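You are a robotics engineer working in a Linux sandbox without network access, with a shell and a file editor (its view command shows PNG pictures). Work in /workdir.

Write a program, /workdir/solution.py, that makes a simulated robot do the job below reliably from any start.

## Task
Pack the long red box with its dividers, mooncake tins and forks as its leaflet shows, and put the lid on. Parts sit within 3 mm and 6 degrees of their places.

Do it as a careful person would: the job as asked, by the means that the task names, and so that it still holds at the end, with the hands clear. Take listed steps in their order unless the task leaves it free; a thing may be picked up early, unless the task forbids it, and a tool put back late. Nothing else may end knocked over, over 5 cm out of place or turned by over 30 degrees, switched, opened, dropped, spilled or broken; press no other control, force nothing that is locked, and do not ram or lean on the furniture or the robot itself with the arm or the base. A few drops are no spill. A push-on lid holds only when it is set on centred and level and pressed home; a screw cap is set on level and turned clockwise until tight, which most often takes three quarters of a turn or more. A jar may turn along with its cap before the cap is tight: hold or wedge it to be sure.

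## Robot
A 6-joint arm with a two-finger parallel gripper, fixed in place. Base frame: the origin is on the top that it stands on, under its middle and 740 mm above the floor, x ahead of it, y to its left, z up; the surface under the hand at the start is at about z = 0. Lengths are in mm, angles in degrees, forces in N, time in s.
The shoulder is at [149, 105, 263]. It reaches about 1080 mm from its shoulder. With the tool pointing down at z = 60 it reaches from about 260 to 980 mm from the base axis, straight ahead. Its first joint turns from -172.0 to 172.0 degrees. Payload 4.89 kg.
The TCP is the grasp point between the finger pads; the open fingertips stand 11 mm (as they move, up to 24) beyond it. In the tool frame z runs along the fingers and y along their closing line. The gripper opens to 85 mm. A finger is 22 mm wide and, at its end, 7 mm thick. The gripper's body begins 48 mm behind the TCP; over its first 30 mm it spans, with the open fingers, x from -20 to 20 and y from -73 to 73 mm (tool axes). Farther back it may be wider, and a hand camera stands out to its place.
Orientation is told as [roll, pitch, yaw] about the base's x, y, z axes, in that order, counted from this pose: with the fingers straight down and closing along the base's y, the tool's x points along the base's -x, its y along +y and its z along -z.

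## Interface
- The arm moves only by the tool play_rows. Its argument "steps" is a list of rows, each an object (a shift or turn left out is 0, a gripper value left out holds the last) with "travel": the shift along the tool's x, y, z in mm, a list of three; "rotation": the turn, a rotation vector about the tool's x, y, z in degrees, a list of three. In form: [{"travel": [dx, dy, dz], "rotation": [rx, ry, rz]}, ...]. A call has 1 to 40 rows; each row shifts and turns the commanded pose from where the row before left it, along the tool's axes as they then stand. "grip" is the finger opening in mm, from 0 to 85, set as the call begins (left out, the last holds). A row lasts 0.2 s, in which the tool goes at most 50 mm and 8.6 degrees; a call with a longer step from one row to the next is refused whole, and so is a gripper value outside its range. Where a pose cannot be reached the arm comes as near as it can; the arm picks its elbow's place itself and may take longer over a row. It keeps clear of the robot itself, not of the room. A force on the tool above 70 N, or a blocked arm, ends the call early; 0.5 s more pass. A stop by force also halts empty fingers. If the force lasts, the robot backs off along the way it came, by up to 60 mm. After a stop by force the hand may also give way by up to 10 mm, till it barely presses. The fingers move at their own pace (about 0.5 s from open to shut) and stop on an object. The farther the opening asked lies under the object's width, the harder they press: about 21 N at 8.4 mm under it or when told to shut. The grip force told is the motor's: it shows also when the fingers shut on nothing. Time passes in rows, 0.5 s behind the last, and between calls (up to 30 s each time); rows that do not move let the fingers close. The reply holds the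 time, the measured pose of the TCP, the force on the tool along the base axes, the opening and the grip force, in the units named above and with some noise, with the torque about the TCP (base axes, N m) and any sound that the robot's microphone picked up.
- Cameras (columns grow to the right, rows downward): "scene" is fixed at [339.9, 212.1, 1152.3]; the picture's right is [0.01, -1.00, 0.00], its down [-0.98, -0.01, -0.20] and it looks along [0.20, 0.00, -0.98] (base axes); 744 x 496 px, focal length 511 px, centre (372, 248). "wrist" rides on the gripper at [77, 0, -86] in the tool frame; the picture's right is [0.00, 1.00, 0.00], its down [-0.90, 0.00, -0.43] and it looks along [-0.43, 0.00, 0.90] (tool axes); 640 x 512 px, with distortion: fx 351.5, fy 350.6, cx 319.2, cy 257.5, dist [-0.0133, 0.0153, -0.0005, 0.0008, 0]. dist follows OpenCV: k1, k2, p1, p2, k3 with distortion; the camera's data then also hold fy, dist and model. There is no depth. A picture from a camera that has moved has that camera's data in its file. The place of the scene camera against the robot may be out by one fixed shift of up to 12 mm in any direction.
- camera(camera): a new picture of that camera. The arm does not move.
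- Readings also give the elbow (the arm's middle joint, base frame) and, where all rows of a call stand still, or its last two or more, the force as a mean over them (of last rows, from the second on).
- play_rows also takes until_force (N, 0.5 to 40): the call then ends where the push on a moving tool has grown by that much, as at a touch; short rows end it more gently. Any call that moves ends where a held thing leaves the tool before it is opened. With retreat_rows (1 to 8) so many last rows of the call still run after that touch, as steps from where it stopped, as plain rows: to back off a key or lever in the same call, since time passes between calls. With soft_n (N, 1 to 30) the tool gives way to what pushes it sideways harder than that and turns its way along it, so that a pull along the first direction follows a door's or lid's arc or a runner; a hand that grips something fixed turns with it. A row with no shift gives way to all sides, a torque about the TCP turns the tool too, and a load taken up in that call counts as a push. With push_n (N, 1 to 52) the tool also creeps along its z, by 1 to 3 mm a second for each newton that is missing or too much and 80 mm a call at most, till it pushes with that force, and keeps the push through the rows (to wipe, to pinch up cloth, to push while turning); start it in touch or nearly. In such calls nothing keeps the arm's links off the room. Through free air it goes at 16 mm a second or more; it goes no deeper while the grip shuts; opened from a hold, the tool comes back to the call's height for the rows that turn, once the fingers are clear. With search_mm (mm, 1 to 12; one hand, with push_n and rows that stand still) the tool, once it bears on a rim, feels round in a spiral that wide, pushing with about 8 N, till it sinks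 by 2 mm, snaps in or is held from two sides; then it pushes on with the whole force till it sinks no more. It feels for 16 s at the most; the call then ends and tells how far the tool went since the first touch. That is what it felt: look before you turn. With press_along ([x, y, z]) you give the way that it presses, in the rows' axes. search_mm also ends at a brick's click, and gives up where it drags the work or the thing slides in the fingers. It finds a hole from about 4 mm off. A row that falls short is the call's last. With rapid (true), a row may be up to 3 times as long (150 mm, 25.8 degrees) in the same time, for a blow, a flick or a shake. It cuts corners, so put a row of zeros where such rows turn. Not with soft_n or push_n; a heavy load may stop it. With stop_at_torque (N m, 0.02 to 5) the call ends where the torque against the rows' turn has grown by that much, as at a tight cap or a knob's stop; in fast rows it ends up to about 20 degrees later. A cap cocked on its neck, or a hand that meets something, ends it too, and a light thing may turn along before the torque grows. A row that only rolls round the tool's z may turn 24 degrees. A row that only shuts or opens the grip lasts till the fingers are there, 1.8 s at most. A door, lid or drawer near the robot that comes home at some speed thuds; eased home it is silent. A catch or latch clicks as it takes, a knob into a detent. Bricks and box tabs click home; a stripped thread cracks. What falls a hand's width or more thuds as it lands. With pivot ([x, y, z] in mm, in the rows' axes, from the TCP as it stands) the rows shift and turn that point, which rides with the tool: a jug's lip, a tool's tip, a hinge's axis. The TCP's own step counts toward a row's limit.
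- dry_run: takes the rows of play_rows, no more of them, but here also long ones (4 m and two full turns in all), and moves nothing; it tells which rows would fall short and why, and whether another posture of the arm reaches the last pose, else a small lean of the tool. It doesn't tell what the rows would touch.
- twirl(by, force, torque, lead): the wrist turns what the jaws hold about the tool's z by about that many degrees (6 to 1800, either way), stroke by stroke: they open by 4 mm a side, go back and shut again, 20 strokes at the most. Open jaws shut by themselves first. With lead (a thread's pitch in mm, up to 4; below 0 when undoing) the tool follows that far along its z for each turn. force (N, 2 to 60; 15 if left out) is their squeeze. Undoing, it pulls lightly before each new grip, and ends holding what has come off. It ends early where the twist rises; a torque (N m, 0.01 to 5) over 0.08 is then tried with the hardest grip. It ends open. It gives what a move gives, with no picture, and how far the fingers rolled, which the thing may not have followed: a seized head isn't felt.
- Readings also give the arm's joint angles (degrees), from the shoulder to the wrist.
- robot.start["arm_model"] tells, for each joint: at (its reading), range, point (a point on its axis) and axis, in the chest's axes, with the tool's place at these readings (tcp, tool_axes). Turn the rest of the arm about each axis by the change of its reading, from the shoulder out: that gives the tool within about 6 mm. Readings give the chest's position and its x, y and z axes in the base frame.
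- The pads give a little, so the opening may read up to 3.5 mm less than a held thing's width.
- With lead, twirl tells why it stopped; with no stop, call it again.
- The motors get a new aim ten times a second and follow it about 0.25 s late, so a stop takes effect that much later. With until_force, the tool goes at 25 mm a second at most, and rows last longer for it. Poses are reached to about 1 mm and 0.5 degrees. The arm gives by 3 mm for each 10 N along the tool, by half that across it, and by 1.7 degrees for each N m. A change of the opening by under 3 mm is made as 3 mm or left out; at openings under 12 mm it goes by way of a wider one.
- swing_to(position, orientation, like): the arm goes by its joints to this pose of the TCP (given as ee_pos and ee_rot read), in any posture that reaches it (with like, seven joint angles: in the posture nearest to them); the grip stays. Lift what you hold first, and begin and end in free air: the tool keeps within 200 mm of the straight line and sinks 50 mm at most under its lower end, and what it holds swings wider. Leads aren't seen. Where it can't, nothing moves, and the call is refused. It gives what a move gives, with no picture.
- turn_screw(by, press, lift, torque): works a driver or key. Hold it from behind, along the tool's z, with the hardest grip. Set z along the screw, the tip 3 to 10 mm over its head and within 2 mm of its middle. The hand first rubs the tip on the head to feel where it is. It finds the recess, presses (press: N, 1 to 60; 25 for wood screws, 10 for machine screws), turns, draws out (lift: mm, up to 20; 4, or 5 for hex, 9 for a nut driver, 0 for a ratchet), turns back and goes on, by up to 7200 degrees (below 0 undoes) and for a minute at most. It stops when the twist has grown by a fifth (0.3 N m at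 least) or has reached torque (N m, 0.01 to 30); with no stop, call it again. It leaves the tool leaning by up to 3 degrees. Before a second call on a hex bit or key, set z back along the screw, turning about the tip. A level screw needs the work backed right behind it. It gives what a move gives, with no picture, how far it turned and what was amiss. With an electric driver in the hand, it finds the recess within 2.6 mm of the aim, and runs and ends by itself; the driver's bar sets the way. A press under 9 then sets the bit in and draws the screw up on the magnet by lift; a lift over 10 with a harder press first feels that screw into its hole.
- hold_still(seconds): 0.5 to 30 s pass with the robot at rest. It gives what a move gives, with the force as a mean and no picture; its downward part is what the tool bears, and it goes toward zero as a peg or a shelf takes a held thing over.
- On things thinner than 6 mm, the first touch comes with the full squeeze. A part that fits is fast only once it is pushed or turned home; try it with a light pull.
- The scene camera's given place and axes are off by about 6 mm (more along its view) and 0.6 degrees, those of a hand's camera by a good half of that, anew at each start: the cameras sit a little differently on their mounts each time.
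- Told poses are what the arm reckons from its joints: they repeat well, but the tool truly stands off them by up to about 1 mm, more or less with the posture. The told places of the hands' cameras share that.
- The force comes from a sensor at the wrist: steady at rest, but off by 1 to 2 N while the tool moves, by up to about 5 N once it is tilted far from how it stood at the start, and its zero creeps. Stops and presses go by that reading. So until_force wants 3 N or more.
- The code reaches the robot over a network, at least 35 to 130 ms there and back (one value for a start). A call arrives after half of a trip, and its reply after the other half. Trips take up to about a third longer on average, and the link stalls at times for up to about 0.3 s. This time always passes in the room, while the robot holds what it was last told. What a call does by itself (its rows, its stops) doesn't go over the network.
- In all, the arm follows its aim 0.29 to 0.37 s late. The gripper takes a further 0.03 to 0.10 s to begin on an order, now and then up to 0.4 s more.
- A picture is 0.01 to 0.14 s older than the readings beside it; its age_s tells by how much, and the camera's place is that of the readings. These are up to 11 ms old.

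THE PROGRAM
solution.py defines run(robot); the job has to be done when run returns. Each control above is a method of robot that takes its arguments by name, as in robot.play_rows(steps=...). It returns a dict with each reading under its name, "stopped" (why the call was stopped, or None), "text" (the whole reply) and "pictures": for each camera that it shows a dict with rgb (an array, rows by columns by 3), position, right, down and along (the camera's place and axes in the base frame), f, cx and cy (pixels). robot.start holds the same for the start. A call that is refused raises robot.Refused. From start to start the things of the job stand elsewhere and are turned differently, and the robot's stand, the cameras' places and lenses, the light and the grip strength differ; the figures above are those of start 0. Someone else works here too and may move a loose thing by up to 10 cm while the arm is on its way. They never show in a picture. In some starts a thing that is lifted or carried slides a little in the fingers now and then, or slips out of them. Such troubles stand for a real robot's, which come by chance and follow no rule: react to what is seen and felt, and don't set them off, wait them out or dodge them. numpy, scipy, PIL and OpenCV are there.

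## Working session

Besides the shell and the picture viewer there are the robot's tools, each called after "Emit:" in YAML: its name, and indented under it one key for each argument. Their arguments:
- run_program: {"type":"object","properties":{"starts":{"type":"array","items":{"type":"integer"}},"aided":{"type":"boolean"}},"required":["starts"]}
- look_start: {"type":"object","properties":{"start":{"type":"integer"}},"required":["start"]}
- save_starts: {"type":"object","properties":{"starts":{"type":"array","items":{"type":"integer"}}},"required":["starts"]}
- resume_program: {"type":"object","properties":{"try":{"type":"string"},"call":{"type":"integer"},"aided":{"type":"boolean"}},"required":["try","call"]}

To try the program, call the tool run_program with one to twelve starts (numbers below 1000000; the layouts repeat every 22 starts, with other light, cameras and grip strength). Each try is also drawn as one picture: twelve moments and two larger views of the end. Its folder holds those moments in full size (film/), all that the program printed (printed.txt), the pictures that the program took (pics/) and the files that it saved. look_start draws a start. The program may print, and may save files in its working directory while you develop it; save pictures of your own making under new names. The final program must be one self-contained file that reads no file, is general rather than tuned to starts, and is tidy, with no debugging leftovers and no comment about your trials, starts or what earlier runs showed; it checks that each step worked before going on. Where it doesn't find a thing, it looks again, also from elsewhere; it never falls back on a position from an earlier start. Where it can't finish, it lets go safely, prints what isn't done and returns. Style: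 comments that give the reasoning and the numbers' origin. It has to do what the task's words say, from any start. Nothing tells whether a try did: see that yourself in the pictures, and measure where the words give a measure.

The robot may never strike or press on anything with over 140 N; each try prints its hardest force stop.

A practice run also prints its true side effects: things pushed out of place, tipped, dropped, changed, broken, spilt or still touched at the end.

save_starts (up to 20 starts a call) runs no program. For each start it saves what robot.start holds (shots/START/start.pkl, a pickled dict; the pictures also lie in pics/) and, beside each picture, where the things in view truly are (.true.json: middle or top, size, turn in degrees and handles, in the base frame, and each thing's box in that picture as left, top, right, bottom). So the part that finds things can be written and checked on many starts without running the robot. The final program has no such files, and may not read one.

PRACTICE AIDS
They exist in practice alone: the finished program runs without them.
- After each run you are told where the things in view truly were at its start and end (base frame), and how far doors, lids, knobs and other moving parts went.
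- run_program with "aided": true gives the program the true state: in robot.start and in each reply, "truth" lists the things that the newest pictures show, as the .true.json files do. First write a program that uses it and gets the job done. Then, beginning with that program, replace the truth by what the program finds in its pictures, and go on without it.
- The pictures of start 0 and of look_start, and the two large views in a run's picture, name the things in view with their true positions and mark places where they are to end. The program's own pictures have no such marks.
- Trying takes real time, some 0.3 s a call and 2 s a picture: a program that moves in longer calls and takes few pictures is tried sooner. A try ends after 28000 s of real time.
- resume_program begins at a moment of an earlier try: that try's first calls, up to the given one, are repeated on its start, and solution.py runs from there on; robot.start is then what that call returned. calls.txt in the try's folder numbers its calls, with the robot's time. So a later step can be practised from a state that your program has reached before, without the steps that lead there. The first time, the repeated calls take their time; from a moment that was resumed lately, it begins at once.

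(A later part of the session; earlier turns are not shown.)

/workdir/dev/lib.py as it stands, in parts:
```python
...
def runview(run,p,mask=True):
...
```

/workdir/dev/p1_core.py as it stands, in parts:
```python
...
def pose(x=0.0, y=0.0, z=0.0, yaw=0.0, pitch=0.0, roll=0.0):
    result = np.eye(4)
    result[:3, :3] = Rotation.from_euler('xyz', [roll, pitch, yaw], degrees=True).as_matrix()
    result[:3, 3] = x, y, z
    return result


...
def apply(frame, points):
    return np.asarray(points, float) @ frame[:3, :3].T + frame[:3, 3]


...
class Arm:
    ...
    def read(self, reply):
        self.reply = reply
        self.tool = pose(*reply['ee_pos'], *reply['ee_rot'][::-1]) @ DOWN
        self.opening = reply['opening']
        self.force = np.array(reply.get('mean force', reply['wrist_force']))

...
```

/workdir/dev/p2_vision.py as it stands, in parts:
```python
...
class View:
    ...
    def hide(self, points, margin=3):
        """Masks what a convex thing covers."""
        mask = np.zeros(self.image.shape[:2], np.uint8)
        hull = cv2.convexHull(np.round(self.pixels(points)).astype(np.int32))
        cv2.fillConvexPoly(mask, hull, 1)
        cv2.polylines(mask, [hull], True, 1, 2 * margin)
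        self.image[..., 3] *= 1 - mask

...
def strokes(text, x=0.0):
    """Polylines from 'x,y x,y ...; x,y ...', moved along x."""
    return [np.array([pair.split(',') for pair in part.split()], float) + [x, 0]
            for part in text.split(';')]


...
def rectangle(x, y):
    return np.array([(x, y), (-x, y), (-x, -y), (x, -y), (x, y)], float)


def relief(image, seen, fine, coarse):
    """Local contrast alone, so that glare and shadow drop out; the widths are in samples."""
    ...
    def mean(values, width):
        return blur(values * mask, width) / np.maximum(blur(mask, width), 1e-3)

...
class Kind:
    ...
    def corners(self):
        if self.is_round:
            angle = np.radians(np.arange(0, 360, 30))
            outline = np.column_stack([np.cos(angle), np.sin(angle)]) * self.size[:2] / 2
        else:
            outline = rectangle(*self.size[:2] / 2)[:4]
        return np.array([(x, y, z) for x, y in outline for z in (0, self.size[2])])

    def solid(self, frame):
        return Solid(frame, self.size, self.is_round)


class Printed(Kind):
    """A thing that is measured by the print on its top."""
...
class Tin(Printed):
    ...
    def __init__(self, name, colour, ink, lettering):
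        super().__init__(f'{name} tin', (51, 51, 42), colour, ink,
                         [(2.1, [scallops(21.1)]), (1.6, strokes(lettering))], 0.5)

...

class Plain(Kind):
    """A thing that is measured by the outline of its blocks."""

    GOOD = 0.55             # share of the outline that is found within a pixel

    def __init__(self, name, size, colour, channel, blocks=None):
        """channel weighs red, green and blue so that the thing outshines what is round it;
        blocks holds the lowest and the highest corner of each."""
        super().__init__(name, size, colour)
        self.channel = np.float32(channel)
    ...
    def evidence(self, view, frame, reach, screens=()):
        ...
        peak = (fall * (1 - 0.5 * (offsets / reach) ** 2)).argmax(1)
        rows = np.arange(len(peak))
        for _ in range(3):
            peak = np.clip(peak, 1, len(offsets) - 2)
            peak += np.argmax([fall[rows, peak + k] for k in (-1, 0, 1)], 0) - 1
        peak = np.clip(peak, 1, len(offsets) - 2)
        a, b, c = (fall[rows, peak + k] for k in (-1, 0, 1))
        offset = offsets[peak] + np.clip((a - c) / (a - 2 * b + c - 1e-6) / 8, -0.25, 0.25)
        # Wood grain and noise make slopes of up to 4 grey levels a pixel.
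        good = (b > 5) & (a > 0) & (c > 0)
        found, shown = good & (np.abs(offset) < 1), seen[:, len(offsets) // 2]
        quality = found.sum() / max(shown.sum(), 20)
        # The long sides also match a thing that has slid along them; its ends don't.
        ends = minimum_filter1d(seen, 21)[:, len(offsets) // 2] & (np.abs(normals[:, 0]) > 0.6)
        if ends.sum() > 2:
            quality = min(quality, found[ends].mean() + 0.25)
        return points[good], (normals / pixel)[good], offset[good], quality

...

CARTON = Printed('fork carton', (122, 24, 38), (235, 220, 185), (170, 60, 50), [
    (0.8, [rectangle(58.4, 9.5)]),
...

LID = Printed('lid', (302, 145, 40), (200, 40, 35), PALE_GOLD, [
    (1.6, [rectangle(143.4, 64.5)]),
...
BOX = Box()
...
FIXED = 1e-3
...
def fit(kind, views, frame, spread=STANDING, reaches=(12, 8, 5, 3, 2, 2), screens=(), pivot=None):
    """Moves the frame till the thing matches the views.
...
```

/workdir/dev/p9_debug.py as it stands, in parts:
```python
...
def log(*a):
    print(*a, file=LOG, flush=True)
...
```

```bash
cd /workdir/dev && cat p4_job.py p9_debug.py; cat lib.py sv.py
```

```text
# --------------------------------------------------------------------------
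# The job
# --------------------------------------------------------------------------

class Grip:
    """How a kind of part is taken."""

    def __init__(self, width, wide, tight, loose, tips, offsets, yaws, spread, drop=0):
        """width is the part's between the pads; wide, tight and loose are the openings asked to
        come, to hold and to let go; tips is the fingertips' height on the part; offsets and yaws
        are where along it and how turned the hand may be; spread is how far it may then sit off
        in the fingers; drop is how far above its seat it may be let go."""
        self.width, self.wide, self.tight, self.loose = width, wide, tight, loose
        self.spread, self.drop = spread, drop
        choices = list(itertools.product(offsets, yaws, (0, 6, -6, 12, -12, 20, -20, 30, -30, 40, -40)))
        # The hand leans about its closing line, which lowers one corner of the 22 mm pads.
        self.holds = np.array([pose(0, 0, tips + 11 * np.sin(np.radians(abs(lean))), yaw)
                               @ pose(-offset, pitch=lean) @ DOWN @ pose(z=-fingertip(width))
                               for offset, yaw, lean in choices])
        # Held off its middle, a part is apt to swing in the fingers.
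        self.cost = np.array([0.15 * abs(offset) for offset, _, _ in choices])


# A held divider is seen edge-on, which shows neither its height nor its slope.
EDGE_ON = 3, 1, FIXED, FIXED, FIXED, 0.4
# Tins and carton are held by the part that stands above the box's rim.  The carton cracks in a
# full grip, so it gets 2.5 mm of squeeze, about 7 N.
TIN_GRIP = Grip(51, 68, 41, 58, 30.5, [0], np.arange(0, 360, 7.5), (3, 3, 3, 4, 4, 4), drop=2)
GRIPS = {**dict.fromkeys(TINS, TIN_GRIP),
         LONG: Grip(3, 18, 0, 13, 11, range(0, 101, 5), (0, 180), EDGE_ON),
         SHORT: Grip(3, 18, 0, 13, 11, [*range(-45, -16, 4), *range(17, 46, 4)], (0, 180), EDGE_ON),
         CARTON: Grip(24, 40, 21.5, 33, 25, [0, 10, -10, 20, -20], (0, 180), (3, 1, 3, 1, 4, 1), drop=7),
         LID: Grip(28, 50, 15, 45, 45, [0], (90, 270, 75, 105, 255, 285), (2, 2, 2, 3, 2, 3))}

# The leaflet's steps, with each part's place in the box's frame, whose +x end is the fork bay.
# The main bay's middle is at x = -16 and the long divider's notches are 63.5 mm apart.
COLUMNS = -16 + 63.5 * np.array([-1.5, -0.5, 0.5, 1.5])
PLAN = ([(LONG, pose(-16, 0, FLOOR))]
        + [(SHORT, pose(-16 + 63.5 * notch, 0, FLOOR, 90)) for notch in (-1, 0, 1)]
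        + [(tin, pose(COLUMNS[column], 32.4 * row, FLOOR)) for tin, column, row in (
            (GOLD, 2, 1), (GOLD, 1, -1), (RED, 3, 1), (RED, 0, -1),
            (BLUE, 0, 1), (BLUE, 3, -1), (GREEN, 1, 1), (GREEN, 2, -1))]
        + [(CARTON, pose(128.8, 0, FLOOR, 90)), (LID, pose(z=12))])


class Goal:
    """A place in the box, which follows the box, or else a place on the table."""

    def __init__(self, place, box=None):
        self.place, self.box = place, box

    def frame(self):
        return self.place if self.box is None else self.box.frame @ self.place


class Packer:
    TRIES = 8

    def __init__(self, robot):
        self.bench = Bench(robot)
        self.arm = self.bench.arm
        self.done = []

    # ----- planning

    def room(self, thing, tools, opening, heights):
        """Clearance from the box or holder and their contents, and from everything else."""
        bench = self.bench
        exact = [other for other in bench.things if other is not thing
                 and (other.kind in (BOX, HOLDER) or other.position[2] > 3)]
        groups = [solid for other in exact for solid in other.solids()], bench.solids(exact + [thing])
        return [np.min([clearance(self.arm.kin, shifted(tools, z=height), opening, solids)
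                        for height in heights], 0) for solids in groups]

    def effort(self, thing, tools, opening, heights):
        """The cost of working at each tool pose; infinite where there is no room."""
        exact, rough = self.room(thing, tools, opening, heights)
        cost = self.bench.strain(tools) + 2 * np.maximum(18 - rough, 0) + 2 * np.maximum(2.5 - exact, 0)
        return np.where((exact > 0.8) & (rough > 0), cost, np.inf)

    def skew(self, kind, holds):
        """How far from straight down the camera sees a held divider's end, in degrees.

        A divider has 1.4 mm of end play.  Seen from straight above, its end shows
        where it is, however high it sits in the fingers.
        """
        cameras = holds @ self.bench.camera
        sight = kind.size * [0.5, 0, 1] * np.sign(holds[:, :3, 0] + [0, 0, 2]) - cameras[:, :3, 3]
        seen = np.einsum('ni,nij->nj', sight, cameras[:, :3, :3])
        return np.where(seen[:, 1] > -0.66 * seen[:, 2],
                        np.degrees(np.arctan2(np.abs(sight[:, 0]), -sight[:, 2])), np.inf)

    def choose(self, thing, goals):
        """The best hold (tool pose in the thing's frame) with the goal that it suits, or None."""
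        grip = GRIPS[thing.kind]
        take = grip.cost + self.effort(thing, thing.frame @ grip.holds, grip.wide, (0, 25, 50))
        if isinstance(thing.kind, Divider):
            take += self.skew(thing.kind, grip.holds)
        holds, take = grip.holds[take < np.inf], take[take < np.inf]
        if not len(holds):
            raise Trouble(f'the {thing.kind} cannot be reached')
        costs = np.array([take + self.effort(thing, goal.frame() @ holds, grip.loose, (grip.drop, 30, 60))
                          for goal in goals])
        goal, hold = np.unravel_index(costs.argmin(), costs.shape)
        return (holds[hold], goals[goal]) if costs.min() < np.inf else None

    def free_spots(self, thing):
        """Places on the open table between the things, in easy reach, for a change of grip."""
        bench, kin = self.bench, self.arm.kin
        x, y = np.meshgrid(*[np.arange(-450, 451, 20)] * 2)
        spots = bench.box.position * (1, 1, 0) + np.column_stack([x.ravel(), y.ravel(), np.zeros(x.size)])
        sides = ConvexHull(np.vstack([other.corners() for other in bench.things])[:, :2]).equations
        spots = spots[(spots[:, :2] @ sides[:, :2].T + sides[:, 2]).max(1) < -25]
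        room = np.min([solid.distance(spots + (0, 0, z)) for z in (5, 45, 90)
                       for solid in bench.solids([thing]) + FIXED_SOLIDS[1:]], 0)
        room[BOX.covers(apply(inv(bench.box.frame), spots))] = 0
        room -= thing.kind.size[0] / 2
        reach = norm(spots[:, :2] - kin.origin[:2], axis=1)
        cost = (4 * np.maximum(55 - room, 0) + np.maximum(np.abs(reach - 570) - 200, 0)
                + 0.1 * norm(spots - thing.position, axis=1))
        spots = spots[room > 15][np.argsort(cost[room > 15])[:12:4]]

        def bearing(point):
            return np.degrees(np.arctan2(point[1] - kin.origin[1], point[0] - kin.origin[0]))

        yaw = yaw_of(thing.frame) - bearing(thing.position)
        return [Goal(pose(*spot, yaw + bearing(spot) + turn)) for spot in spots for turn in (0, 45, -45)]

    # ----- handling

    def take(self, thing, hold):
        """Grips the thing and lifts it clear."""
        bench, arm, grip = self.bench, self.arm, GRIPS[thing.kind]
        arm.grip(grip.wide)
        bench.travel(shifted(thing.frame @ hold, z=50))
        seen = thing.frame
        if not bench.confirm(thing, bench.look()) or gap(seen, thing.frame)[0] > 5:
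            raise Trouble(f'the {thing.kind} is not where it was')
        target = thing.frame @ hold
        arm.settle(shifted(target, z=26))
        if not arm.feel(target, 3):
            raise Trouble(f'the fingers met something on their way to the {thing.kind}')
        arm.grip(grip.tight)
        # The pads give, so the opening may read up to 3.5 mm less than the width.
        if not max(grip.width - 4, 1.5) < arm.opening < grip.width + 2.5:
            raise Trouble(f'the fingers did not shut on the {thing.kind}')
        bench.held, thing.in_hand = thing, inv(hold)
        thing.in_hand[2, 3] += (inv(arm.tool) @ target)[2, 3]
        arm.move(shifted(arm.tool, z=32), 6)

    def in_hand(self, thing):
        """Measures how the thing sits in the fingers; returns the view, or None if it didn't show."""
        view = self.bench.look(past_load=False)
        pad = apply(inv(thing.in_hand), (0, 0, 15))
        frame, quality, error = fit(thing.kind, [view], thing.frame, GRIPS[thing.kind].spread,
                                    (16, 12, 8, 5, 3, 2, 2), pivot=pad)
        # What is held is known, so a match that glare has halved will do.
        if quality < 0.55 or error[0] > 1:
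            return None
        thing.frame, thing.in_hand = frame, inv(self.arm.tool) @ frame
        view.hide(thing.corners())
        return view

    def line_up(self, thing, goal):
        """Measures the held thing and the box in one picture; returns the tool pose that seats it."""
        bench = self.bench
        # A step along the camera's side brings the box's edge into the picture.
        aside = -30 if thing.kind is LID else 40 * isinstance(thing.kind, Divider)
        # A turn takes the glare off a print.
        for turn in (0, 30, -30):
            hover = shifted(goal.frame() @ pose(yaw=turn) @ inv(thing.in_hand), z=62)
            bench.travel(shifted(hover, *aside * hover[:2, 0]))
            view = self.in_hand(thing)
            if view is not None:
                break
        else:
            raise Trouble(f'the {thing.kind} does not show in the hand')
        if goal.box is not None and not bench.confirm(goal.box, view):
            bench.locate(goal.box)
            raise Trouble('the box was not where it had been')
        return goal.frame() @ inv(thing.in_hand)

    def level(self, thing):
        """Presses a held divider onto two of the box's walls, which levels it at a known height."""
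        bench, arm = self.bench, self.arm
        pad = apply(inv(thing.in_hand), (0, 0, 15))[0]
        # The long one spans the box at a slant; a short one spans a corner, the pads halfway.
        if thing.kind is LONG:
            rests = [pose(z=34, yaw=yaw) for yaw in (45, 135, 225, 315)]
        else:
            rests = [pose(-118, 39 * side, 34, 45 * side + turn) @ pose(-pad)
                     for side in (-1, 1) for turn in (0, 180)]
        tools = bench.box.frame @ np.array(rests) @ inv(thing.in_hand)
        target = tools[self.effort(thing, tools, 3, (0, 40)).argmin()]
        bench.travel(shifted(target, z=40))
        if arm.feel(shifted(target, z=-8), 3, 10):
            raise Trouble(f'the {thing.kind} did not come to rest on the box')
        thing.in_hand = inv(arm.tool) @ target @ thing.in_hand
        arm.move(shifted(arm.tool, z=20), 8)

    def put(self, thing, goal):
        """Sets the held thing down at the goal and lets go."""
        bench, arm, grip = self.bench, self.arm, GRIPS[thing.kind]
        target = self.line_up(thing, goal)
        # Where the fingers would meet the box first, they stop short and the part drops home.
        steps = np.array([shifted(target, z=height) for height in range(20)])
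        short = (self.room(thing, steps, grip.loose, [0])[0] > 1).argmax()
        arm.move(shifted(target, z=55), 25)
        arm.settle(shifted(target, z=34))
        if isinstance(thing.kind, Divider):
            arm.feel(shifted(target, z=-4), 2)
        elif thing.kind is LID:
            arm.feel(shifted(target, z=-4), 2)
        else:
            arm.feel(shifted(target, z=short or -0.5), 2)
        self.ended = arm.tool[2, 3] - target[2, 3] - short
        if self.ended > 2.5:
            arm.move(shifted(target, z=62), 8)
            if isinstance(thing.kind, Divider):
                self.level(thing)
            raise Trouble(f'the {thing.kind} caught on something')
        if thing.kind is LID:
            arm.play([], rest=8, push_n=20)
            arm.move(target)
        arm.grip(grip.loose)
        bench.held, thing.frame = None, goal.frame()
        arm.move(shifted(arm.tool, z=40), 8)

    def recover(self):
        """Gets the hand clear after a step that failed."""
        bench, arm = self.bench, self.arm
        thing = bench.held
        if thing is not None and arm.opening < max(GRIPS[thing.kind].width - 4, 1.5):
            frame = arm.tool @ thing.in_hand
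            bench.held, thing.frame = None, pose(*frame[:2, 3], 0, yaw_of(frame))
        if bench.held is None:
            arm.grip(min(arm.opening + 10, 85))
        arm.play(line(arm.tool, shifted(arm.tool, z=np.clip(110 - arm.tool[2, 3], 0, 60)), 8))

    # ----- the steps

    @staticmethod
    def ways(kind, place):
        """A divider fits both ways round."""
        return [place, place @ pose(yaw=180)] if isinstance(kind, Divider) else [place]

    def error(self, thing, place):
        """How far a thing's middle is from its place in the box, in mm and degrees."""
        middle = pose(z=thing.kind.size[2] / 2)
        return min((gap(thing.frame @ middle, self.bench.box.frame @ turned @ middle)
                    for turned in self.ways(thing.kind, place)), key=lambda error: error[1])

    def is_placed(self, thing, place, view):
        bench = self.bench
        if self.error(thing, place)[0] > 20:
            return False
        bench.confirm(bench.box, view)
        # A divider was felt to reach the floor, but its foot may have slid sideways.
        spread = (0.5, 3, FIXED, 6, FIXED, 2) if isinstance(thing.kind, Divider) else RESTING
        frame, quality, _ = fit(thing.kind, [view], thing.frame, spread, (5, 3, 2, 2), bench.screens(thing))
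        distance, angle = self.error(Thing(thing.kind, frame), place)
        print(f'{thing.kind}: {distance:.1f} mm and {angle:.1f} degrees from its place')
        return quality > thing.kind.GOOD and distance < 2.2 and angle < 4

    def plan(self, thing, place):
        """The hold and the goal for the next move: into the box, or else to a change of grip."""
        choice = (self.choose(thing, [Goal(way, self.bench.box) for way in self.ways(thing.kind, place)])
                  or self.choose(thing, self.free_spots(thing)))
        if choice is None:
            raise Trouble(f'no grip suits the {thing.kind}')
        return choice

    def pack(self, kind, place):
        bench = self.bench
        thing = min((thing for thing in bench.all(kind) if thing not in self.done),
                    key=lambda thing: norm(thing.position - bench.box.position))
        goal = None
        for _ in range(self.TRIES):
            try:
                if bench.held is None:
                    if self.is_placed(thing, place, bench.locate(thing)):
                        self.done.append(thing)
                        return
                    hold, goal = self.plan(thing, place)
                    self.take(thing, hold)
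                self.put(thing, goal)
            except Trouble as trouble:
                print(f'Trying again: {trouble}')
                self.recover()
        raise Trouble(f'the {kind} is not in its place')

    def run(self):
        self.bench.survey()
        for kind, place in PLAN:
            self.pack(kind, place)


def run(robot):
    packer = Packer(robot)
    try:
        packer.run()
    except Trouble as trouble:
        print('Not done:', trouble)


# ======== development only ========
import pickle, time, traceback
np.set_printoptions(precision=1, suppress=True, linewidth=160)
LOG = open('log.txt', 'w')
STATE = {'n': 0}; VIEWS = []
def log(*a):
    print(*a, file=LOG, flush=True)
def tw(m): return np.r_[m[:3, 3], Rotation.from_matrix(m[:3, :3]).as_rotvec(degrees=True)]
class Spy:
    def __init__(self, robot):
        self.robot, self.start, self.Refused = robot, robot.start, robot.Refused
    def __getattr__(self, name):
        def call(**k):
            STATE['n'] += 1
            r = getattr(self.robot, name)(**k)
            if name == 'camera':
                b = STATE.get('bench'); STATE['pic'] = STATE.get('pic', 0) + 1
                log(f"  #{STATE['n']} camera {k['camera']} p{STATE['pic']}")
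                if b: VIEWS.append(dict(n=STATE['n'], tool=b.arm.tool, opening=b.arm.opening, mount=b.mount, held=b.held and (b.things.index(b.held), b.held.in_hand), things=[(t.kind.name, t.frame) for t in b.things]))
            elif r.get('stopped') or r.get('heard') or any('reach' in key for key in r):
                log(f"  #{STATE['n']} {name} t={r.get('time_s')} pos={r.get('ee_pos')} open={r.get('opening')} F={r.get('wrist_force')} stopped={str(r.get('stopped')).replace('the force on the tool changed by as much as was asked; the commanded pose now lies on the row', 'FORCE').replace(chr(39) + 's line, as far along as the tool got', '')} heard={r.get('heard')}", [(key, r[key]) for key in r if 'reach' in key])
            return r
        return call
_fit = fit
def fit(kind, views, frame, *a, **k):
    r = _fit(kind, views, frame, *a, **k)
    import sys
    who = sys._getframe(1).f_code.co_name
    if who not in ('measure', 'detect'): log(f'    fit[{who}] {kind} q={r[1]:.2f} d={tw(inv(frame) @ r[0])} sd={r[2]}')
    return r
def traced(cls, name, show):
    f = getattr(cls, name)
    def g(self, *a, **k):
        log(f"{name} #{STATE['n']} t={self.arm.reply['time_s']} cpu={time.process_time():.0f}", show(self, *a))
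        STATE['bench'] = getattr(self, 'bench', self)
        if name in SAVE: dump(self.bench if hasattr(self, 'bench') else self, f"state{STATE['n']}.pkl")
        try:
            r = f(self, *a, **k)
            if name == 'put': log(f'  put ended {self.ended:.1f}')
            return r
        except Trouble as e:
            log(f'  TROUBLE in {name}: {e}'); raise
    setattr(cls, name, g)
SAVE = ('pack',)
def dump(b, file):
    pickle.dump(dict(things=[(t.kind.name, t.frame) for t in b.things], points=b.points.astype(np.int16), mount=b.mount, middle=b.middle, start=b.start, camera=b.camera, tool=b.arm.tool), open(file, 'wb'))
def th(t): return f'{t.kind} at {t.position} yaw {yaw_of(t.frame):.1f}'
def hd(h): return f'hold {h[:3, 3]} yaw {yaw_of(h @ DOWN):.0f} lean {tilt_of(h @ DOWN):.0f}'
traced(Bench, 'overview', lambda s, t, *a: f'{t} missing {list(map(str, s.missing()))}')
traced(Bench, 'calibrate', lambda s: f'{len(s.points)} points')
traced(Bench, 'locate', lambda s, t: th(t))
traced(Packer, 'pack', lambda s, k, p, *a: f'{k} mount {tw(s.bench.mount)}')
traced(Packer, 'take', lambda s, t, h, *a: th(t) + ' ' + hd(h))
traced(Packer, 'put', lambda s, t, g, *a: f'open {s.arm.opening} grip {s.arm.reply["grip_force"]}')
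traced(Packer, 'level', lambda s, t: f'ended {s.ended:.1f}')
traced(Packer, 'recover', lambda s: f'open {s.arm.opening} at {s.arm.tool[:3, 3]}')
_run = run
def run(robot):
    try: _run(Spy(robot))
    finally: pickle.dump(VIEWS, open('views.pkl', 'wb'))
    log(f'end cpu={time.process_time():.0f}')
import pickle,json,time,glob,sys
exec(open('/workdir/dev/p1_core.py').read()+open('/workdir/dev/p2_vision.py').read())
np.set_printoptions(precision=2,suppress=True,linewidth=160)
KN={'long red box':BOX,'long gold divider':LONG,'short gold divider':SHORT,'fork carton':CARTON,'red mooncake tin':RED,'gold mooncake tin':GOLD,'green mooncake tin':GREEN,'blue mooncake tin':BLUE,'long red lid':LID,'divider holder':HOLDER}
def truths(tr):
    out=[]
    for t in tr:
        k=KN.get(t['name'])
        if k: out.append((k,pose(*t['centre'][:2],t['foot_top_z'][0],t['yaw']+(90 if k in(CARTON,HOLDER) else 0))))
    return out
def wview(pic,rd,mount=np.eye(4)):
    v=View(pic,mount); v.hide_hand(v.camera@inv(NOM),rd['opening']); return v
NOM=pose(77,0,-86); NOM[:3,:3]=Rotation.from_matrix(np.array([[0,1,0],[-.9019,0,-.4319],[-.4319,0,.9019]]).T).as_matrix()
STARTS=[4,5,6,8,10,12,14,16,20,21]
def data(s): return pickle.load(open(f'/workdir/runs/007_start{s}/data.pkl','rb'))
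def show(v):
    im=v.image[...,:3].copy(); im[v.image[...,3]<.95]+=[0,60,0]; return np.clip(im,0,255).astype(np.uint8)
def draw(im,v,kind,frame,col=(0,255,255),sc=1):
    c=kind.corners(); q=(v.pixels(apply(frame,c))+.5)*sc-.5
    cv2.polylines(im,[np.int32(q[1::2]*16)],True,col,1,cv2.LINE_AA,4)
    cv2.polylines(im,[np.int32(((v.pixels(apply(frame,[[0,0,kind.size[2]],[kind.size[0]/2,0,kind.size[2]]]))+.5)*sc-.5)*16)],False,col,1,cv2.LINE_AA,4)
def mont(ims,cols,sc=1,f='/tmp/m.png'):
    ims=[cv2.resize(i,None,fx=sc,fy=sc,interpolation=cv2.INTER_AREA) for i in ims]
    h=max(i.shape[0] for i in ims);w=max(i.shape[1] for i in ims)
    ims=[np.pad(i,((0,h-i.shape[0]),(0,w-i.shape[1]),(0,0))) for i in ims]
    while len(ims)%cols: ims.append(ims[0]*0)
    cv2.imwrite(f,np.vstack([np.hstack(ims[k:k+cols]) for k in range(0,len(ims),cols)])[...,::-1])
import os
KIND={k.name:k for k in KN.values()}
def picture(run,p):
    f=sorted(x for x in glob.glob(f'/workdir/runs/{run}/pics/*.png') if '/000_' not in x)[p-1]
    d=json.load(open(f[:-3]+'json')); d['rgb']=cv2.imread(f)[...,::-1].copy(); return d
def runview(run,p,mask=True):
    s=pickle.load(open(f'/workdir/runs/{run}/views.pkl','rb'))[p-1]
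    v=View(picture(run,p),s['mount'])
    if mask: v.hide_hand(s['tool'],s['opening'])
    s['things']=[(KIND[n],f) for n,f in s['things']]
    if s['held']:
        i,h=s['held']; s['things'][i]=(s['things'][i][0],s['tool']@h)
    return v,s
# usage: sv.py cols scale [-o] run:p,p,p ...   (-o: overlay believed outlines)
import sys; sys.path.insert(0,'/workdir/dev')
from lib import *
a=sys.argv[1:]; cols,sc=int(a[0]),float(a[1]); over='-o' in a; ims=[]
for spec in [x for x in a[2:] if x!='-o']:
    run,ps=spec.split(':')
    for p in map(int,ps.split(',')):
        v,s=runview(run,p,over); im=show(v) if over else np.uint8(v.image[...,:3])
        im=cv2.resize(im,None,fx=sc,fy=sc,interpolation=cv2.INTER_CUBIC if sc>1 else cv2.INTER_AREA)
        if over:
            for k,f in s['things']:
                if (apply(inv(v.camera),apply(f,k.corners()))[:,2]>5).all(): draw(im,v,k,f,sc=sc)
        cv2.putText(im,f'{run} p{p}',(3,14),0,.5,(0,255,255),1); ims.append(im)
mont(ims,cols)
```

```bash
cd /workdir/dev; ls; ls ../runs
```

```text
base0.py
base1.py
build.sh
d1.py
d2.py
d3.py
ex1.py
ex2.py
ex3.py
ex4.py
ex5.py
ex6.py
lib.py
m1.py
m2.py
m3.py
meas.py
mont.py
p1_core.py
p2_vision.py
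p3_bench.py
p4_job.py
p9_debug.py
short.py
sv.py
t1.py
t2.py
t3.py
t4.py
v1.py
v2.py
v3.py
v4.py
v5.py
v6.py
v7.py
003_start5
004_start0
005_start0
006_start1
007_start10
007_start12
007_start14
007_start15
007_start16
007_start2
007_start20
007_start21
007_start4
007_start5
007_start6
007_start8
008_start14
008_start6
009_start4
010_start4
011_start0
012_start0
012_start1
012_start2
012_start3
013_start0
013_start1
013_start2
013_start3
014_start1
```

```bash
cd /workdir/dev && ls -t *.py | head -8; cat t4.py | head -60; cat t3.py | head -50
```

```text
t4.py
p4_job.py
p3_bench.py
p2_vision.py
t3.py
t2.py
t1.py
sv.py
from lib import *
import re
V=[]
for s in range(4):
    run=f'013_start{s}'; t={0:pose(355,-6,0,6),1:pose(403,126,0,-56),2:pose(287,-125,9,-52),3:pose(377,182,0,225)}[s]
    txt=open(f'/workdir/runs/{run}/log.txt').read().split('calibrate')[0]
    for p in list(map(int,re.findall(r'camera wrist p(\d+)',txt)))[::3]: V.append((runview(run,p)[0],t))
for s in STARTS:
    d=data(s); T=truths(d['start']['truth']+[t for sh in d['shots'] for t in sh['truth']])
    for sh in d['shots'][:3]: V.append((wview(sh['pic'],sh['reading']),[f for k,f in T if k is CARTON][0]))
base=CARTON.contrast.copy()
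SC=[]
for s in range(22):
    st=pickle.load(open(f'/workdir/shots/{s}/start.pkl','rb')); T=truths((lambda j: j['things'] if isinstance(j,dict) and 'things' in j else j)(json.load(open(glob.glob(f'/workdir/shots/{s}/pics/*scene.true.json')[0]))))
    t=[f for k,f in T if k is CARTON]
    if t: SC.append((View(st['pictures']['scene']),t[0]))
for name,ch,k in (('nowood',base-WOOD*(base@WOOD)/(WOOD@WOOD),.3),('RG',np.float32([1,-1.1,0]),.5),('RG',np.float32([1,-1.1,0]),.3),('RG',np.float32([1,-1.2,0]),.2),('dark',base,.15)):
    ch=np.float32(ch/(ch@base)); CARTON.inkiness=lambda rgb:rgb@ch
    CARTON.pattern.features=lambda rgb,seen: relief(k*CARTON.inkiness(rgb),seen,.8,3)
    tr=[];fa=[]
    for v,t in V:
        c=v.eye-v.camera[:3,2]*v.eye[2]/v.camera[2,2]
        for l,f in CARTON.spot(v,(*c[:2],0),420,3):
            g,q=CARTON.measure(v,f); ok=norm(g[:2,3]-t[:2,3])<15 and abs(wrap(yaw_of(g)-yaw_of(t)))<5
            (tr if ok else fa).append((l,q))
    tr,fa=np.array(tr),np.array(fa)
    hit=[]
    for v,t in SC:
        c=v.eye-v.camera[:3,2]*v.eye[2]/v.camera[2,2]
        H=CARTON.spot(v,(*c[:2],0),700,3); hit.append([i for i,(l,f) in enumerate(H) if norm(f[:2,3]-t[:2,3])<40][:1] or [-1])
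    print(name,k,'true',len(tr),'l',np.percentile(tr[:,0],[0,20,50]),'q',np.percentile(tr[:,1],[0,20,50]),'false l',np.percentile(fa[:,0],[50,95,100]),'q',np.percentile(fa[:,1],[50,95,100]),'scene rank',np.ravel(hit))
from lib import *
mounts=pickle.load(open('/tmp/mounts.pkl','rb'))
for s in STARTS:
    d=data(s); T=truths(d['start']['truth']+[t for sh in d['shots'] for t in sh['truth']])
    b=[f for k,f in T if k is BOX][0]; hold=[f@pose(0,-42,-5) for k,f in T if k is LONG][0]
    out=[]
    for ch in ((0,-1,0),(.5,-1,0),(.5,-1,.1),(.4,-1,.3)):
        BOX.channel=np.float32(ch)
        vs=[wview(sh['pic'],sh['reading']) for sh in d['shots'] if sh['name']=='cal']
        m,f,q=calibrate(vs,b@pose(4,-3,0,1))
        e=np.concatenate([BOX.evidence(v,f,2)[2] for v in vs])
        out.append(f'{m[:3,3].round(1)} q{q:.2f} r{np.sqrt((e**2).mean()):.2f} b{e.mean():.2f}')
    BOX.channel=np.float32((.5,-1,.1))
    hs=[]
    for sh in d['shots']:
        if sh['name'] in('o_hold','o_lid','hold'):
            v=wview(sh['pic'],sh['reading'],mounts[s]); c=v.eye-v.camera[:3,2]*v.eye[2]/v.camera[2,2]
            for l,f in HOLDER.spot(v,(*c[:2],0),420,3):
                g,q=HOLDER.measure(v,f); e=inv(hold)@g
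                if q>.4 or norm(e[:2,3])<20: hs.append(f'{sh["name"]} l{l:.2f} q{q:.2f} {e[:2,3].round(0)} {yaw_of(e):.0f}')
    print(s,' | '.join(out)); print('    ',hs)
```

```bash
cd /workdir/dev && cp -r . /tmp/dev_backup_013 && python - <<'EOF'
import re
def sub(f,a,b,n=1):
    s=open(f).read(); assert s.count(a)>=1,(f,a); assert n==0 or s.count(a)==n,(f,a,s.count(a)); open(f,'w').write(s.replace(a,b))
f='p2_vision.py'
sub(f,'''class Plain(Kind):
    """A thing that is measured by the outline''','''class Carton(Printed):
    """Wood grain passes for dark print, so the carton's print is told by its redness."""

    GOOD = 0.76             # the carton gives 0.83 or more, the grain up to 0.65

    def __init__(self, lettering):
        super().__init__('fork carton', (122, 24, 38), (235, 220, 185), (170, 60, 50),
                         [(0.8, [rectangle(58.4, 9.5)]), (1.6, strokes(lettering))], 0.5)
        # Scaled down, faint patterns sink into what counts as noise.
        self.pattern.features = lambda rgb, seen: relief(0.3 * self.inkiness(rgb), seen, 0.8, 3)

    def inkiness(self, rgb):
        redness = np.float32([1, -1.1, 0])
        return rgb @ redness / (self.contrast @ redness)


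class Plain(Kind):
    """A thing that is measured by the outline''')
s=open(f).read()
a=s.index("CARTON = Printed("); b=s.index("LID = Printed(")
old=s[a:b]
body=old[old.index("        '-32.8"):old.rindex("))], 0.5)")]
body='\n'.join(l[4:] for l in body.split('\n'))
s=s[:a]+"CARTON = Carton(\n"+body+")\n\n"+s[b:]
open(f,'w').write(s)
EOF
cat > t5.py <<'EOF'
from lib import *
import re
# quality of box fits against the edge threshold
src=open('p2_vision.py').read()
for run in ('013_start3','013_start1','013_start2'):
    txt=open(f'/workdir/runs/{run}/log.txt').read()
    L=re.findall(r'camera wrist p(\d+)\n((?:    fit.*\n)*)',txt)
    print(run,[(int(p),re.findall(r'\] box q=(\S+)',f)) for p,f in L if '] box' in f and float(re.findall(r'\] box q=(\S+)',f)[0])<.7])
EOF
python t5.py; grep -n "CARTON = " -A12 p2_vision.py | head -14
```

```text
013_start3 [(35, ['0.51']), (36, ['0.45']), (37, ['0.50']), (50, ['0.52']), (52, ['0.47']), (54, ['0.53']), (56, ['0.50']), (58, ['0.55']), (59, ['0.54']), (61, ['0.49']), (63, ['0.49'])]
013_start1 [(91, ['0.00'])]
013_start2 [(18, ['0.52']), (19, ['0.51']), (82, ['0.00'])]
451:CARTON = Carton(
452-    '-32.8,2.3 -34.5,3.8 -38,3.8 -40,1.5 -40,-1.5 -38,-3.8 -34.5,-3.8 -32.8,-2.3;'
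453-    '-31,-3.7 -27.7,3.7 -24.4,-3.7; -30,-1.4 -25.4,-1.4;'
454-    '-21.2,3.7 -21.2,-3.7; -16.2,3.7 -21,-1; -19,0.5 -15.7,-3.7;'
455-    '-7.1,3.6 -12.4,3.6 -12.4,-3.6 -6.9,-3.6; -12.4,0 -7.5,0;'
456-    '4.3,3.6 -0.8,3.6 -0.8,-3.7; -0.8,-0.3 4.1,-0.3;'
457-    '8.6,3.7 11.6,3.7 13.6,1.5 13.6,-1.5 11.6,-3.7 8.6,-3.7 6.6,-1.5 6.6,1.5 8.6,3.7;'
458-    '16.6,-3.7 16.6,3.6 21,3.6 22.2,1.5 21,-0.4 16.6,-0.4; 20.2,-0.4 22.3,-3.7;'
459-    '25.4,3.7 25.4,-3.7; 30.4,3.7 25.6,-1; 27.6,0.5 30.9,-3.7;'
460-    '39.8,2.4 38.5,3.8 35.5,3.8 34.4,2 35.5,0.6 39,-0.4 40.2,-2 39,-3.8 35.5,-3.8 34,-2.4')
461-
462-LID = Printed('lid', (302, 145, 40), (200, 40, 35), PALE_GOLD, [
463-    (1.6, [rectangle(143.4, 64.5)]),
```

```bash
cd /workdir/dev && python sv.py 3 0.8 -o 013_start3:35,36,52 013_start2:18,19 013_start3:63
```

```text
(no output)
```

View /tmp/m.png

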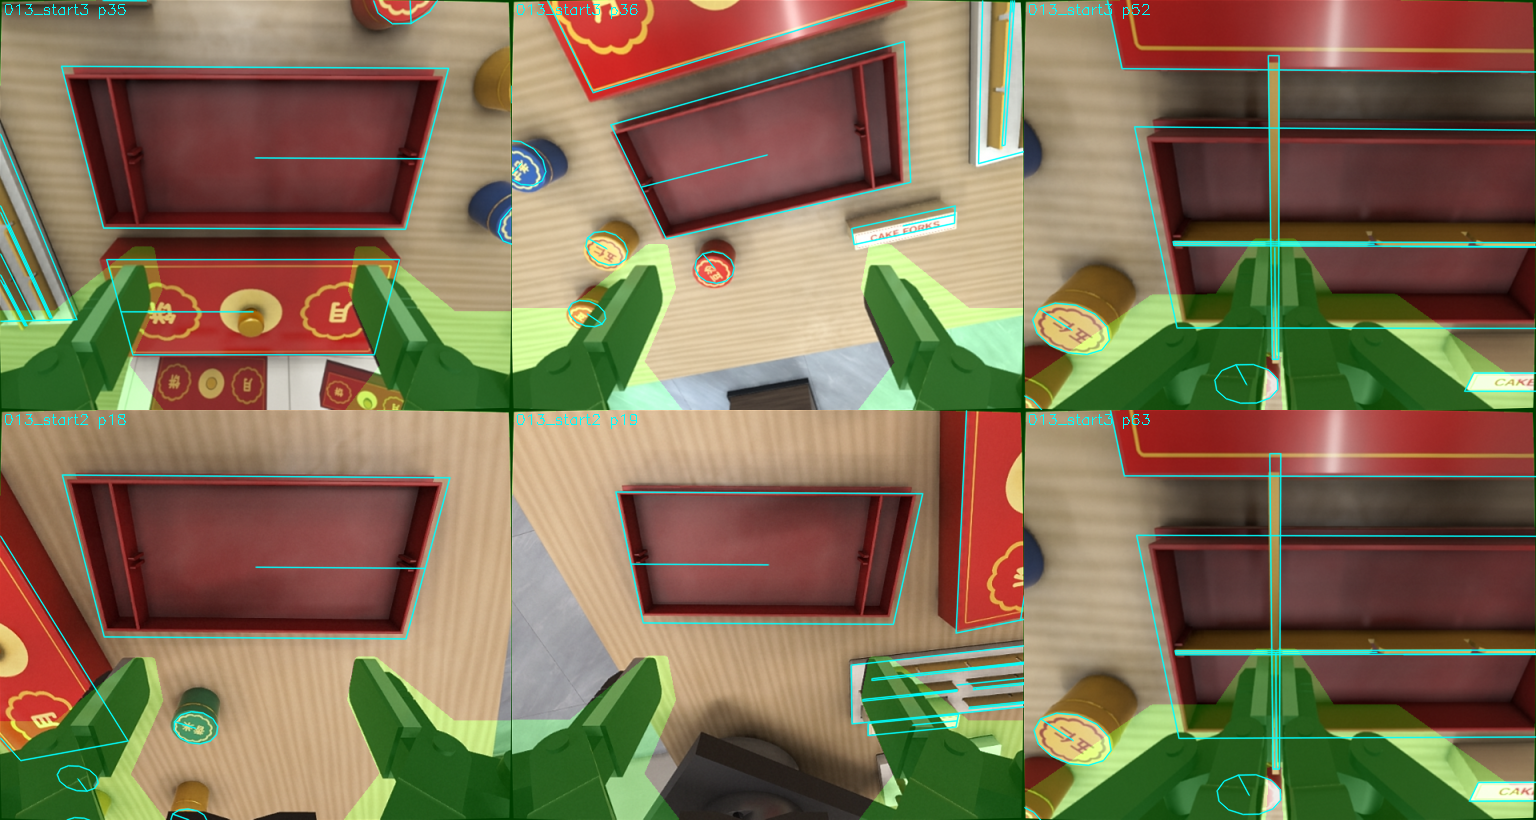

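```bash
cd /workdir/dev && cat > t5.py <<'EOF'
from lib import *
import re
src=open('p1_core.py').read()+open('p2_vision.py').read()
def variant(expr):
    g={}; exec(src.replace("good = (b > 5)","light = np.mean([rgb.mean(2) for rgb, _ in samples], (0, 2))\n        good = (b > "+expr+")"),g); return g
V=[]
for run in ('013_start3','013_start1','013_start2'):
    txt=open(f'/workdir/runs/{run}/log.txt').read().split('calibrate')[1]
    txt=txt[txt.index('pack'):]
    L=re.findall(r'camera wrist p(\d+)\n((?:    fit.*\n)*)',txt)
    for p,f in L:
        if '] box' in f:
            v,s=runview(run,int(p))
            if s['held']: k,fr=s['things'][s['held'][0]]; v.hide(apply(fr,k.corners()))
            b=[f for k,f in s['things'] if k is BOX][0]
            V.append((run[-1]+':'+p,v,b,[k.solid(f) for k,f in s['things'] if k is not BOX]))
for expr in ('5','np.clip(light/20,1.5,5)','np.clip(light/30,1.5,5)','2.5'):
    g=variant(expr); B=g['BOX']; q=[];w=[]
    for n,v,b,sc in V:
        q.append(g['fit'](B,[v],b,(4,4,FIXED,FIXED,FIXED,2),(7,4,3,2,2),sc)[1])
        w.append(max(g['fit'](B,[v],b@pose(*d),(4,4,FIXED,FIXED,FIXED,2),(7,4,3,2,2),sc)[1] for d in ((30,0),(-40,0),(0,25),(20,-30,0,8))))
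    q,w=np.array(q),np.array(w)
    print(expr,'true',np.percentile(q,[0,5,10,25,50]),'wrong',np.percentile(w,[50,75,90,95,100]),[V[i][0] for i in np.argsort(q)[:4]],[V[i][0] for i in np.argsort(-w)[:5]])
EOF
python t5.py
```

```text
5 true [0.   0.49 0.54 0.93 0.97] wrong [0.28 0.54 0.94 0.97 1.  ] ['1:91', '2:82', '3:52', '3:61'] ['2:77', '1:43', '1:71', '2:61', '2:70']
np.clip(light/20,1.5,5) true [0.   0.66 0.71 0.95 0.99] wrong [0.35 0.76 0.94 0.97 1.  ] ['1:91', '2:82', '3:56', '3:58'] ['2:77', '1:43', '1:71', '2:61', '2:70']
np.clip(light/30,1.5,5) true [0.   0.68 0.72 0.95 0.99] wrong [0.5  0.77 0.94 0.97 1.  ] ['1:91', '2:82', '3:56', '3:58'] ['2:77', '1:43', '1:71', '2:61', '2:70']
2.5 true [0.   0.66 0.69 0.95 0.99] wrong [0.33 0.75 0.94 0.97 1.  ] ['1:91', '2:82', '3:58', '3:56'] ['2:77', '1:43', '1:71', '2:61', '2:70']
```

```bash
cd /workdir/dev && python - <<'EOF'
def sub(f,a,b,n=1):
    s=open(f).read(); assert s.count(a)>=1,(f,a); assert n==0 or s.count(a)==n,(f,a,s.count(a)); open(f,'w').write(s.replace(a,b))
f='p2_vision.py'
sub(f,'''        # Wood grain and noise make slopes of up to 4 grey levels a pixel.
        good = (b > 5) & (a > 0) & (c > 0)''','''        # Wood grain and noise make slopes of up to 4 grey levels a pixel, less in a shadow.
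        light = samples[2][0].mean((1, 2))
        good = (b > np.clip(light / 20, 1.5, 5)) & (a > 0) & (c > 0)''')
EOF
grep -h "fit\[confirm\] box" ../runs/013_start[123]/log.txt | sed 's/.*q=\(\S*\).*sd=\[ *\(\S*\) *\(\S*\).*/\1 \2 \3/' | awk '{print ($2>0.5)?"undet":"det"}' | sort | uniq -c; grep -n "pack.*lid" -A22 ../runs/013_start1/log.txt | cut -c1-190
```

```text
     76 det
      4 undet
260:pack #393 t=730.3 cpu=61 lid mount [ 1.2 -2.  -2.8  0.2  0.2  0.2]
261-locate #393 t=730.3 cpu=61 lid at [672.   43.1  -0. ] yaw -134.3
262-  #395 camera wrist p88
263-take #395 t=734.2 cpu=62 lid at [670.9  42.8   0. ] yaw -134.2 hold [-0.  -0.  68.9] yaw 75 lean 0
264-  #398 camera wrist p89
265-    fit[confirm] lid q=0.93 d=[ 0.3  0.4  0.   0.   0.  -0. ] sd=[0. 0. 0. 0. 0. 0.]
266-put #402 t=747.0 cpu=62 open 27.6 grip 37.6
267-  #404 camera wrist p90
268-    fit[in_hand] lid q=0.93 d=[ 0.2 -0.3  1.2  0.1 -0.5 -0.1] sd=[0. 0. 0. 0. 0. 0.]
269-    fit[confirm] box q=0.98 d=[ 0.   0.4 -0.   0.   0.   0. ] sd=[4. 0. 0. 0. 0. 0.]
270-  #410 play_rows t=763.7 pos=[484.0, 331.1, 80.6] open=27.6 F=[0.1, 0.6, 0.7] stopped=stopped in row 19: FORCE heard=None []
271-  #411 play_rows t=765.0 pos=[484.0, 331.1, 80.6] open=27.6 F=[-0.3, 0.3, 1.3] stopped=stopped in row 4: FORCE heard=None []
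272-  TROUBLE in put: a move ended early: out of reach
273-recover #415 t=773.5 cpu=62 open 45.2 at [484.2 330.4 112.6]
274-locate #417 t=776.4 cpu=62 lid at [483.8 330.7  12. ] yaw -45.1
275-  #420 camera wrist p91
276-    fit[confirm] box q=0.00 d=[-0.  0.  0.  0.  0. -0.] sd=[4. 4. 0. 0. 0. 2.]
277-    fit[is_placed] lid q=0.96 d=[ 0.  -0.3  0.3 -0.5 -0.   0. ] sd=[0. 0. 0. 0. 0. 0.]
278-end cpu=63
```

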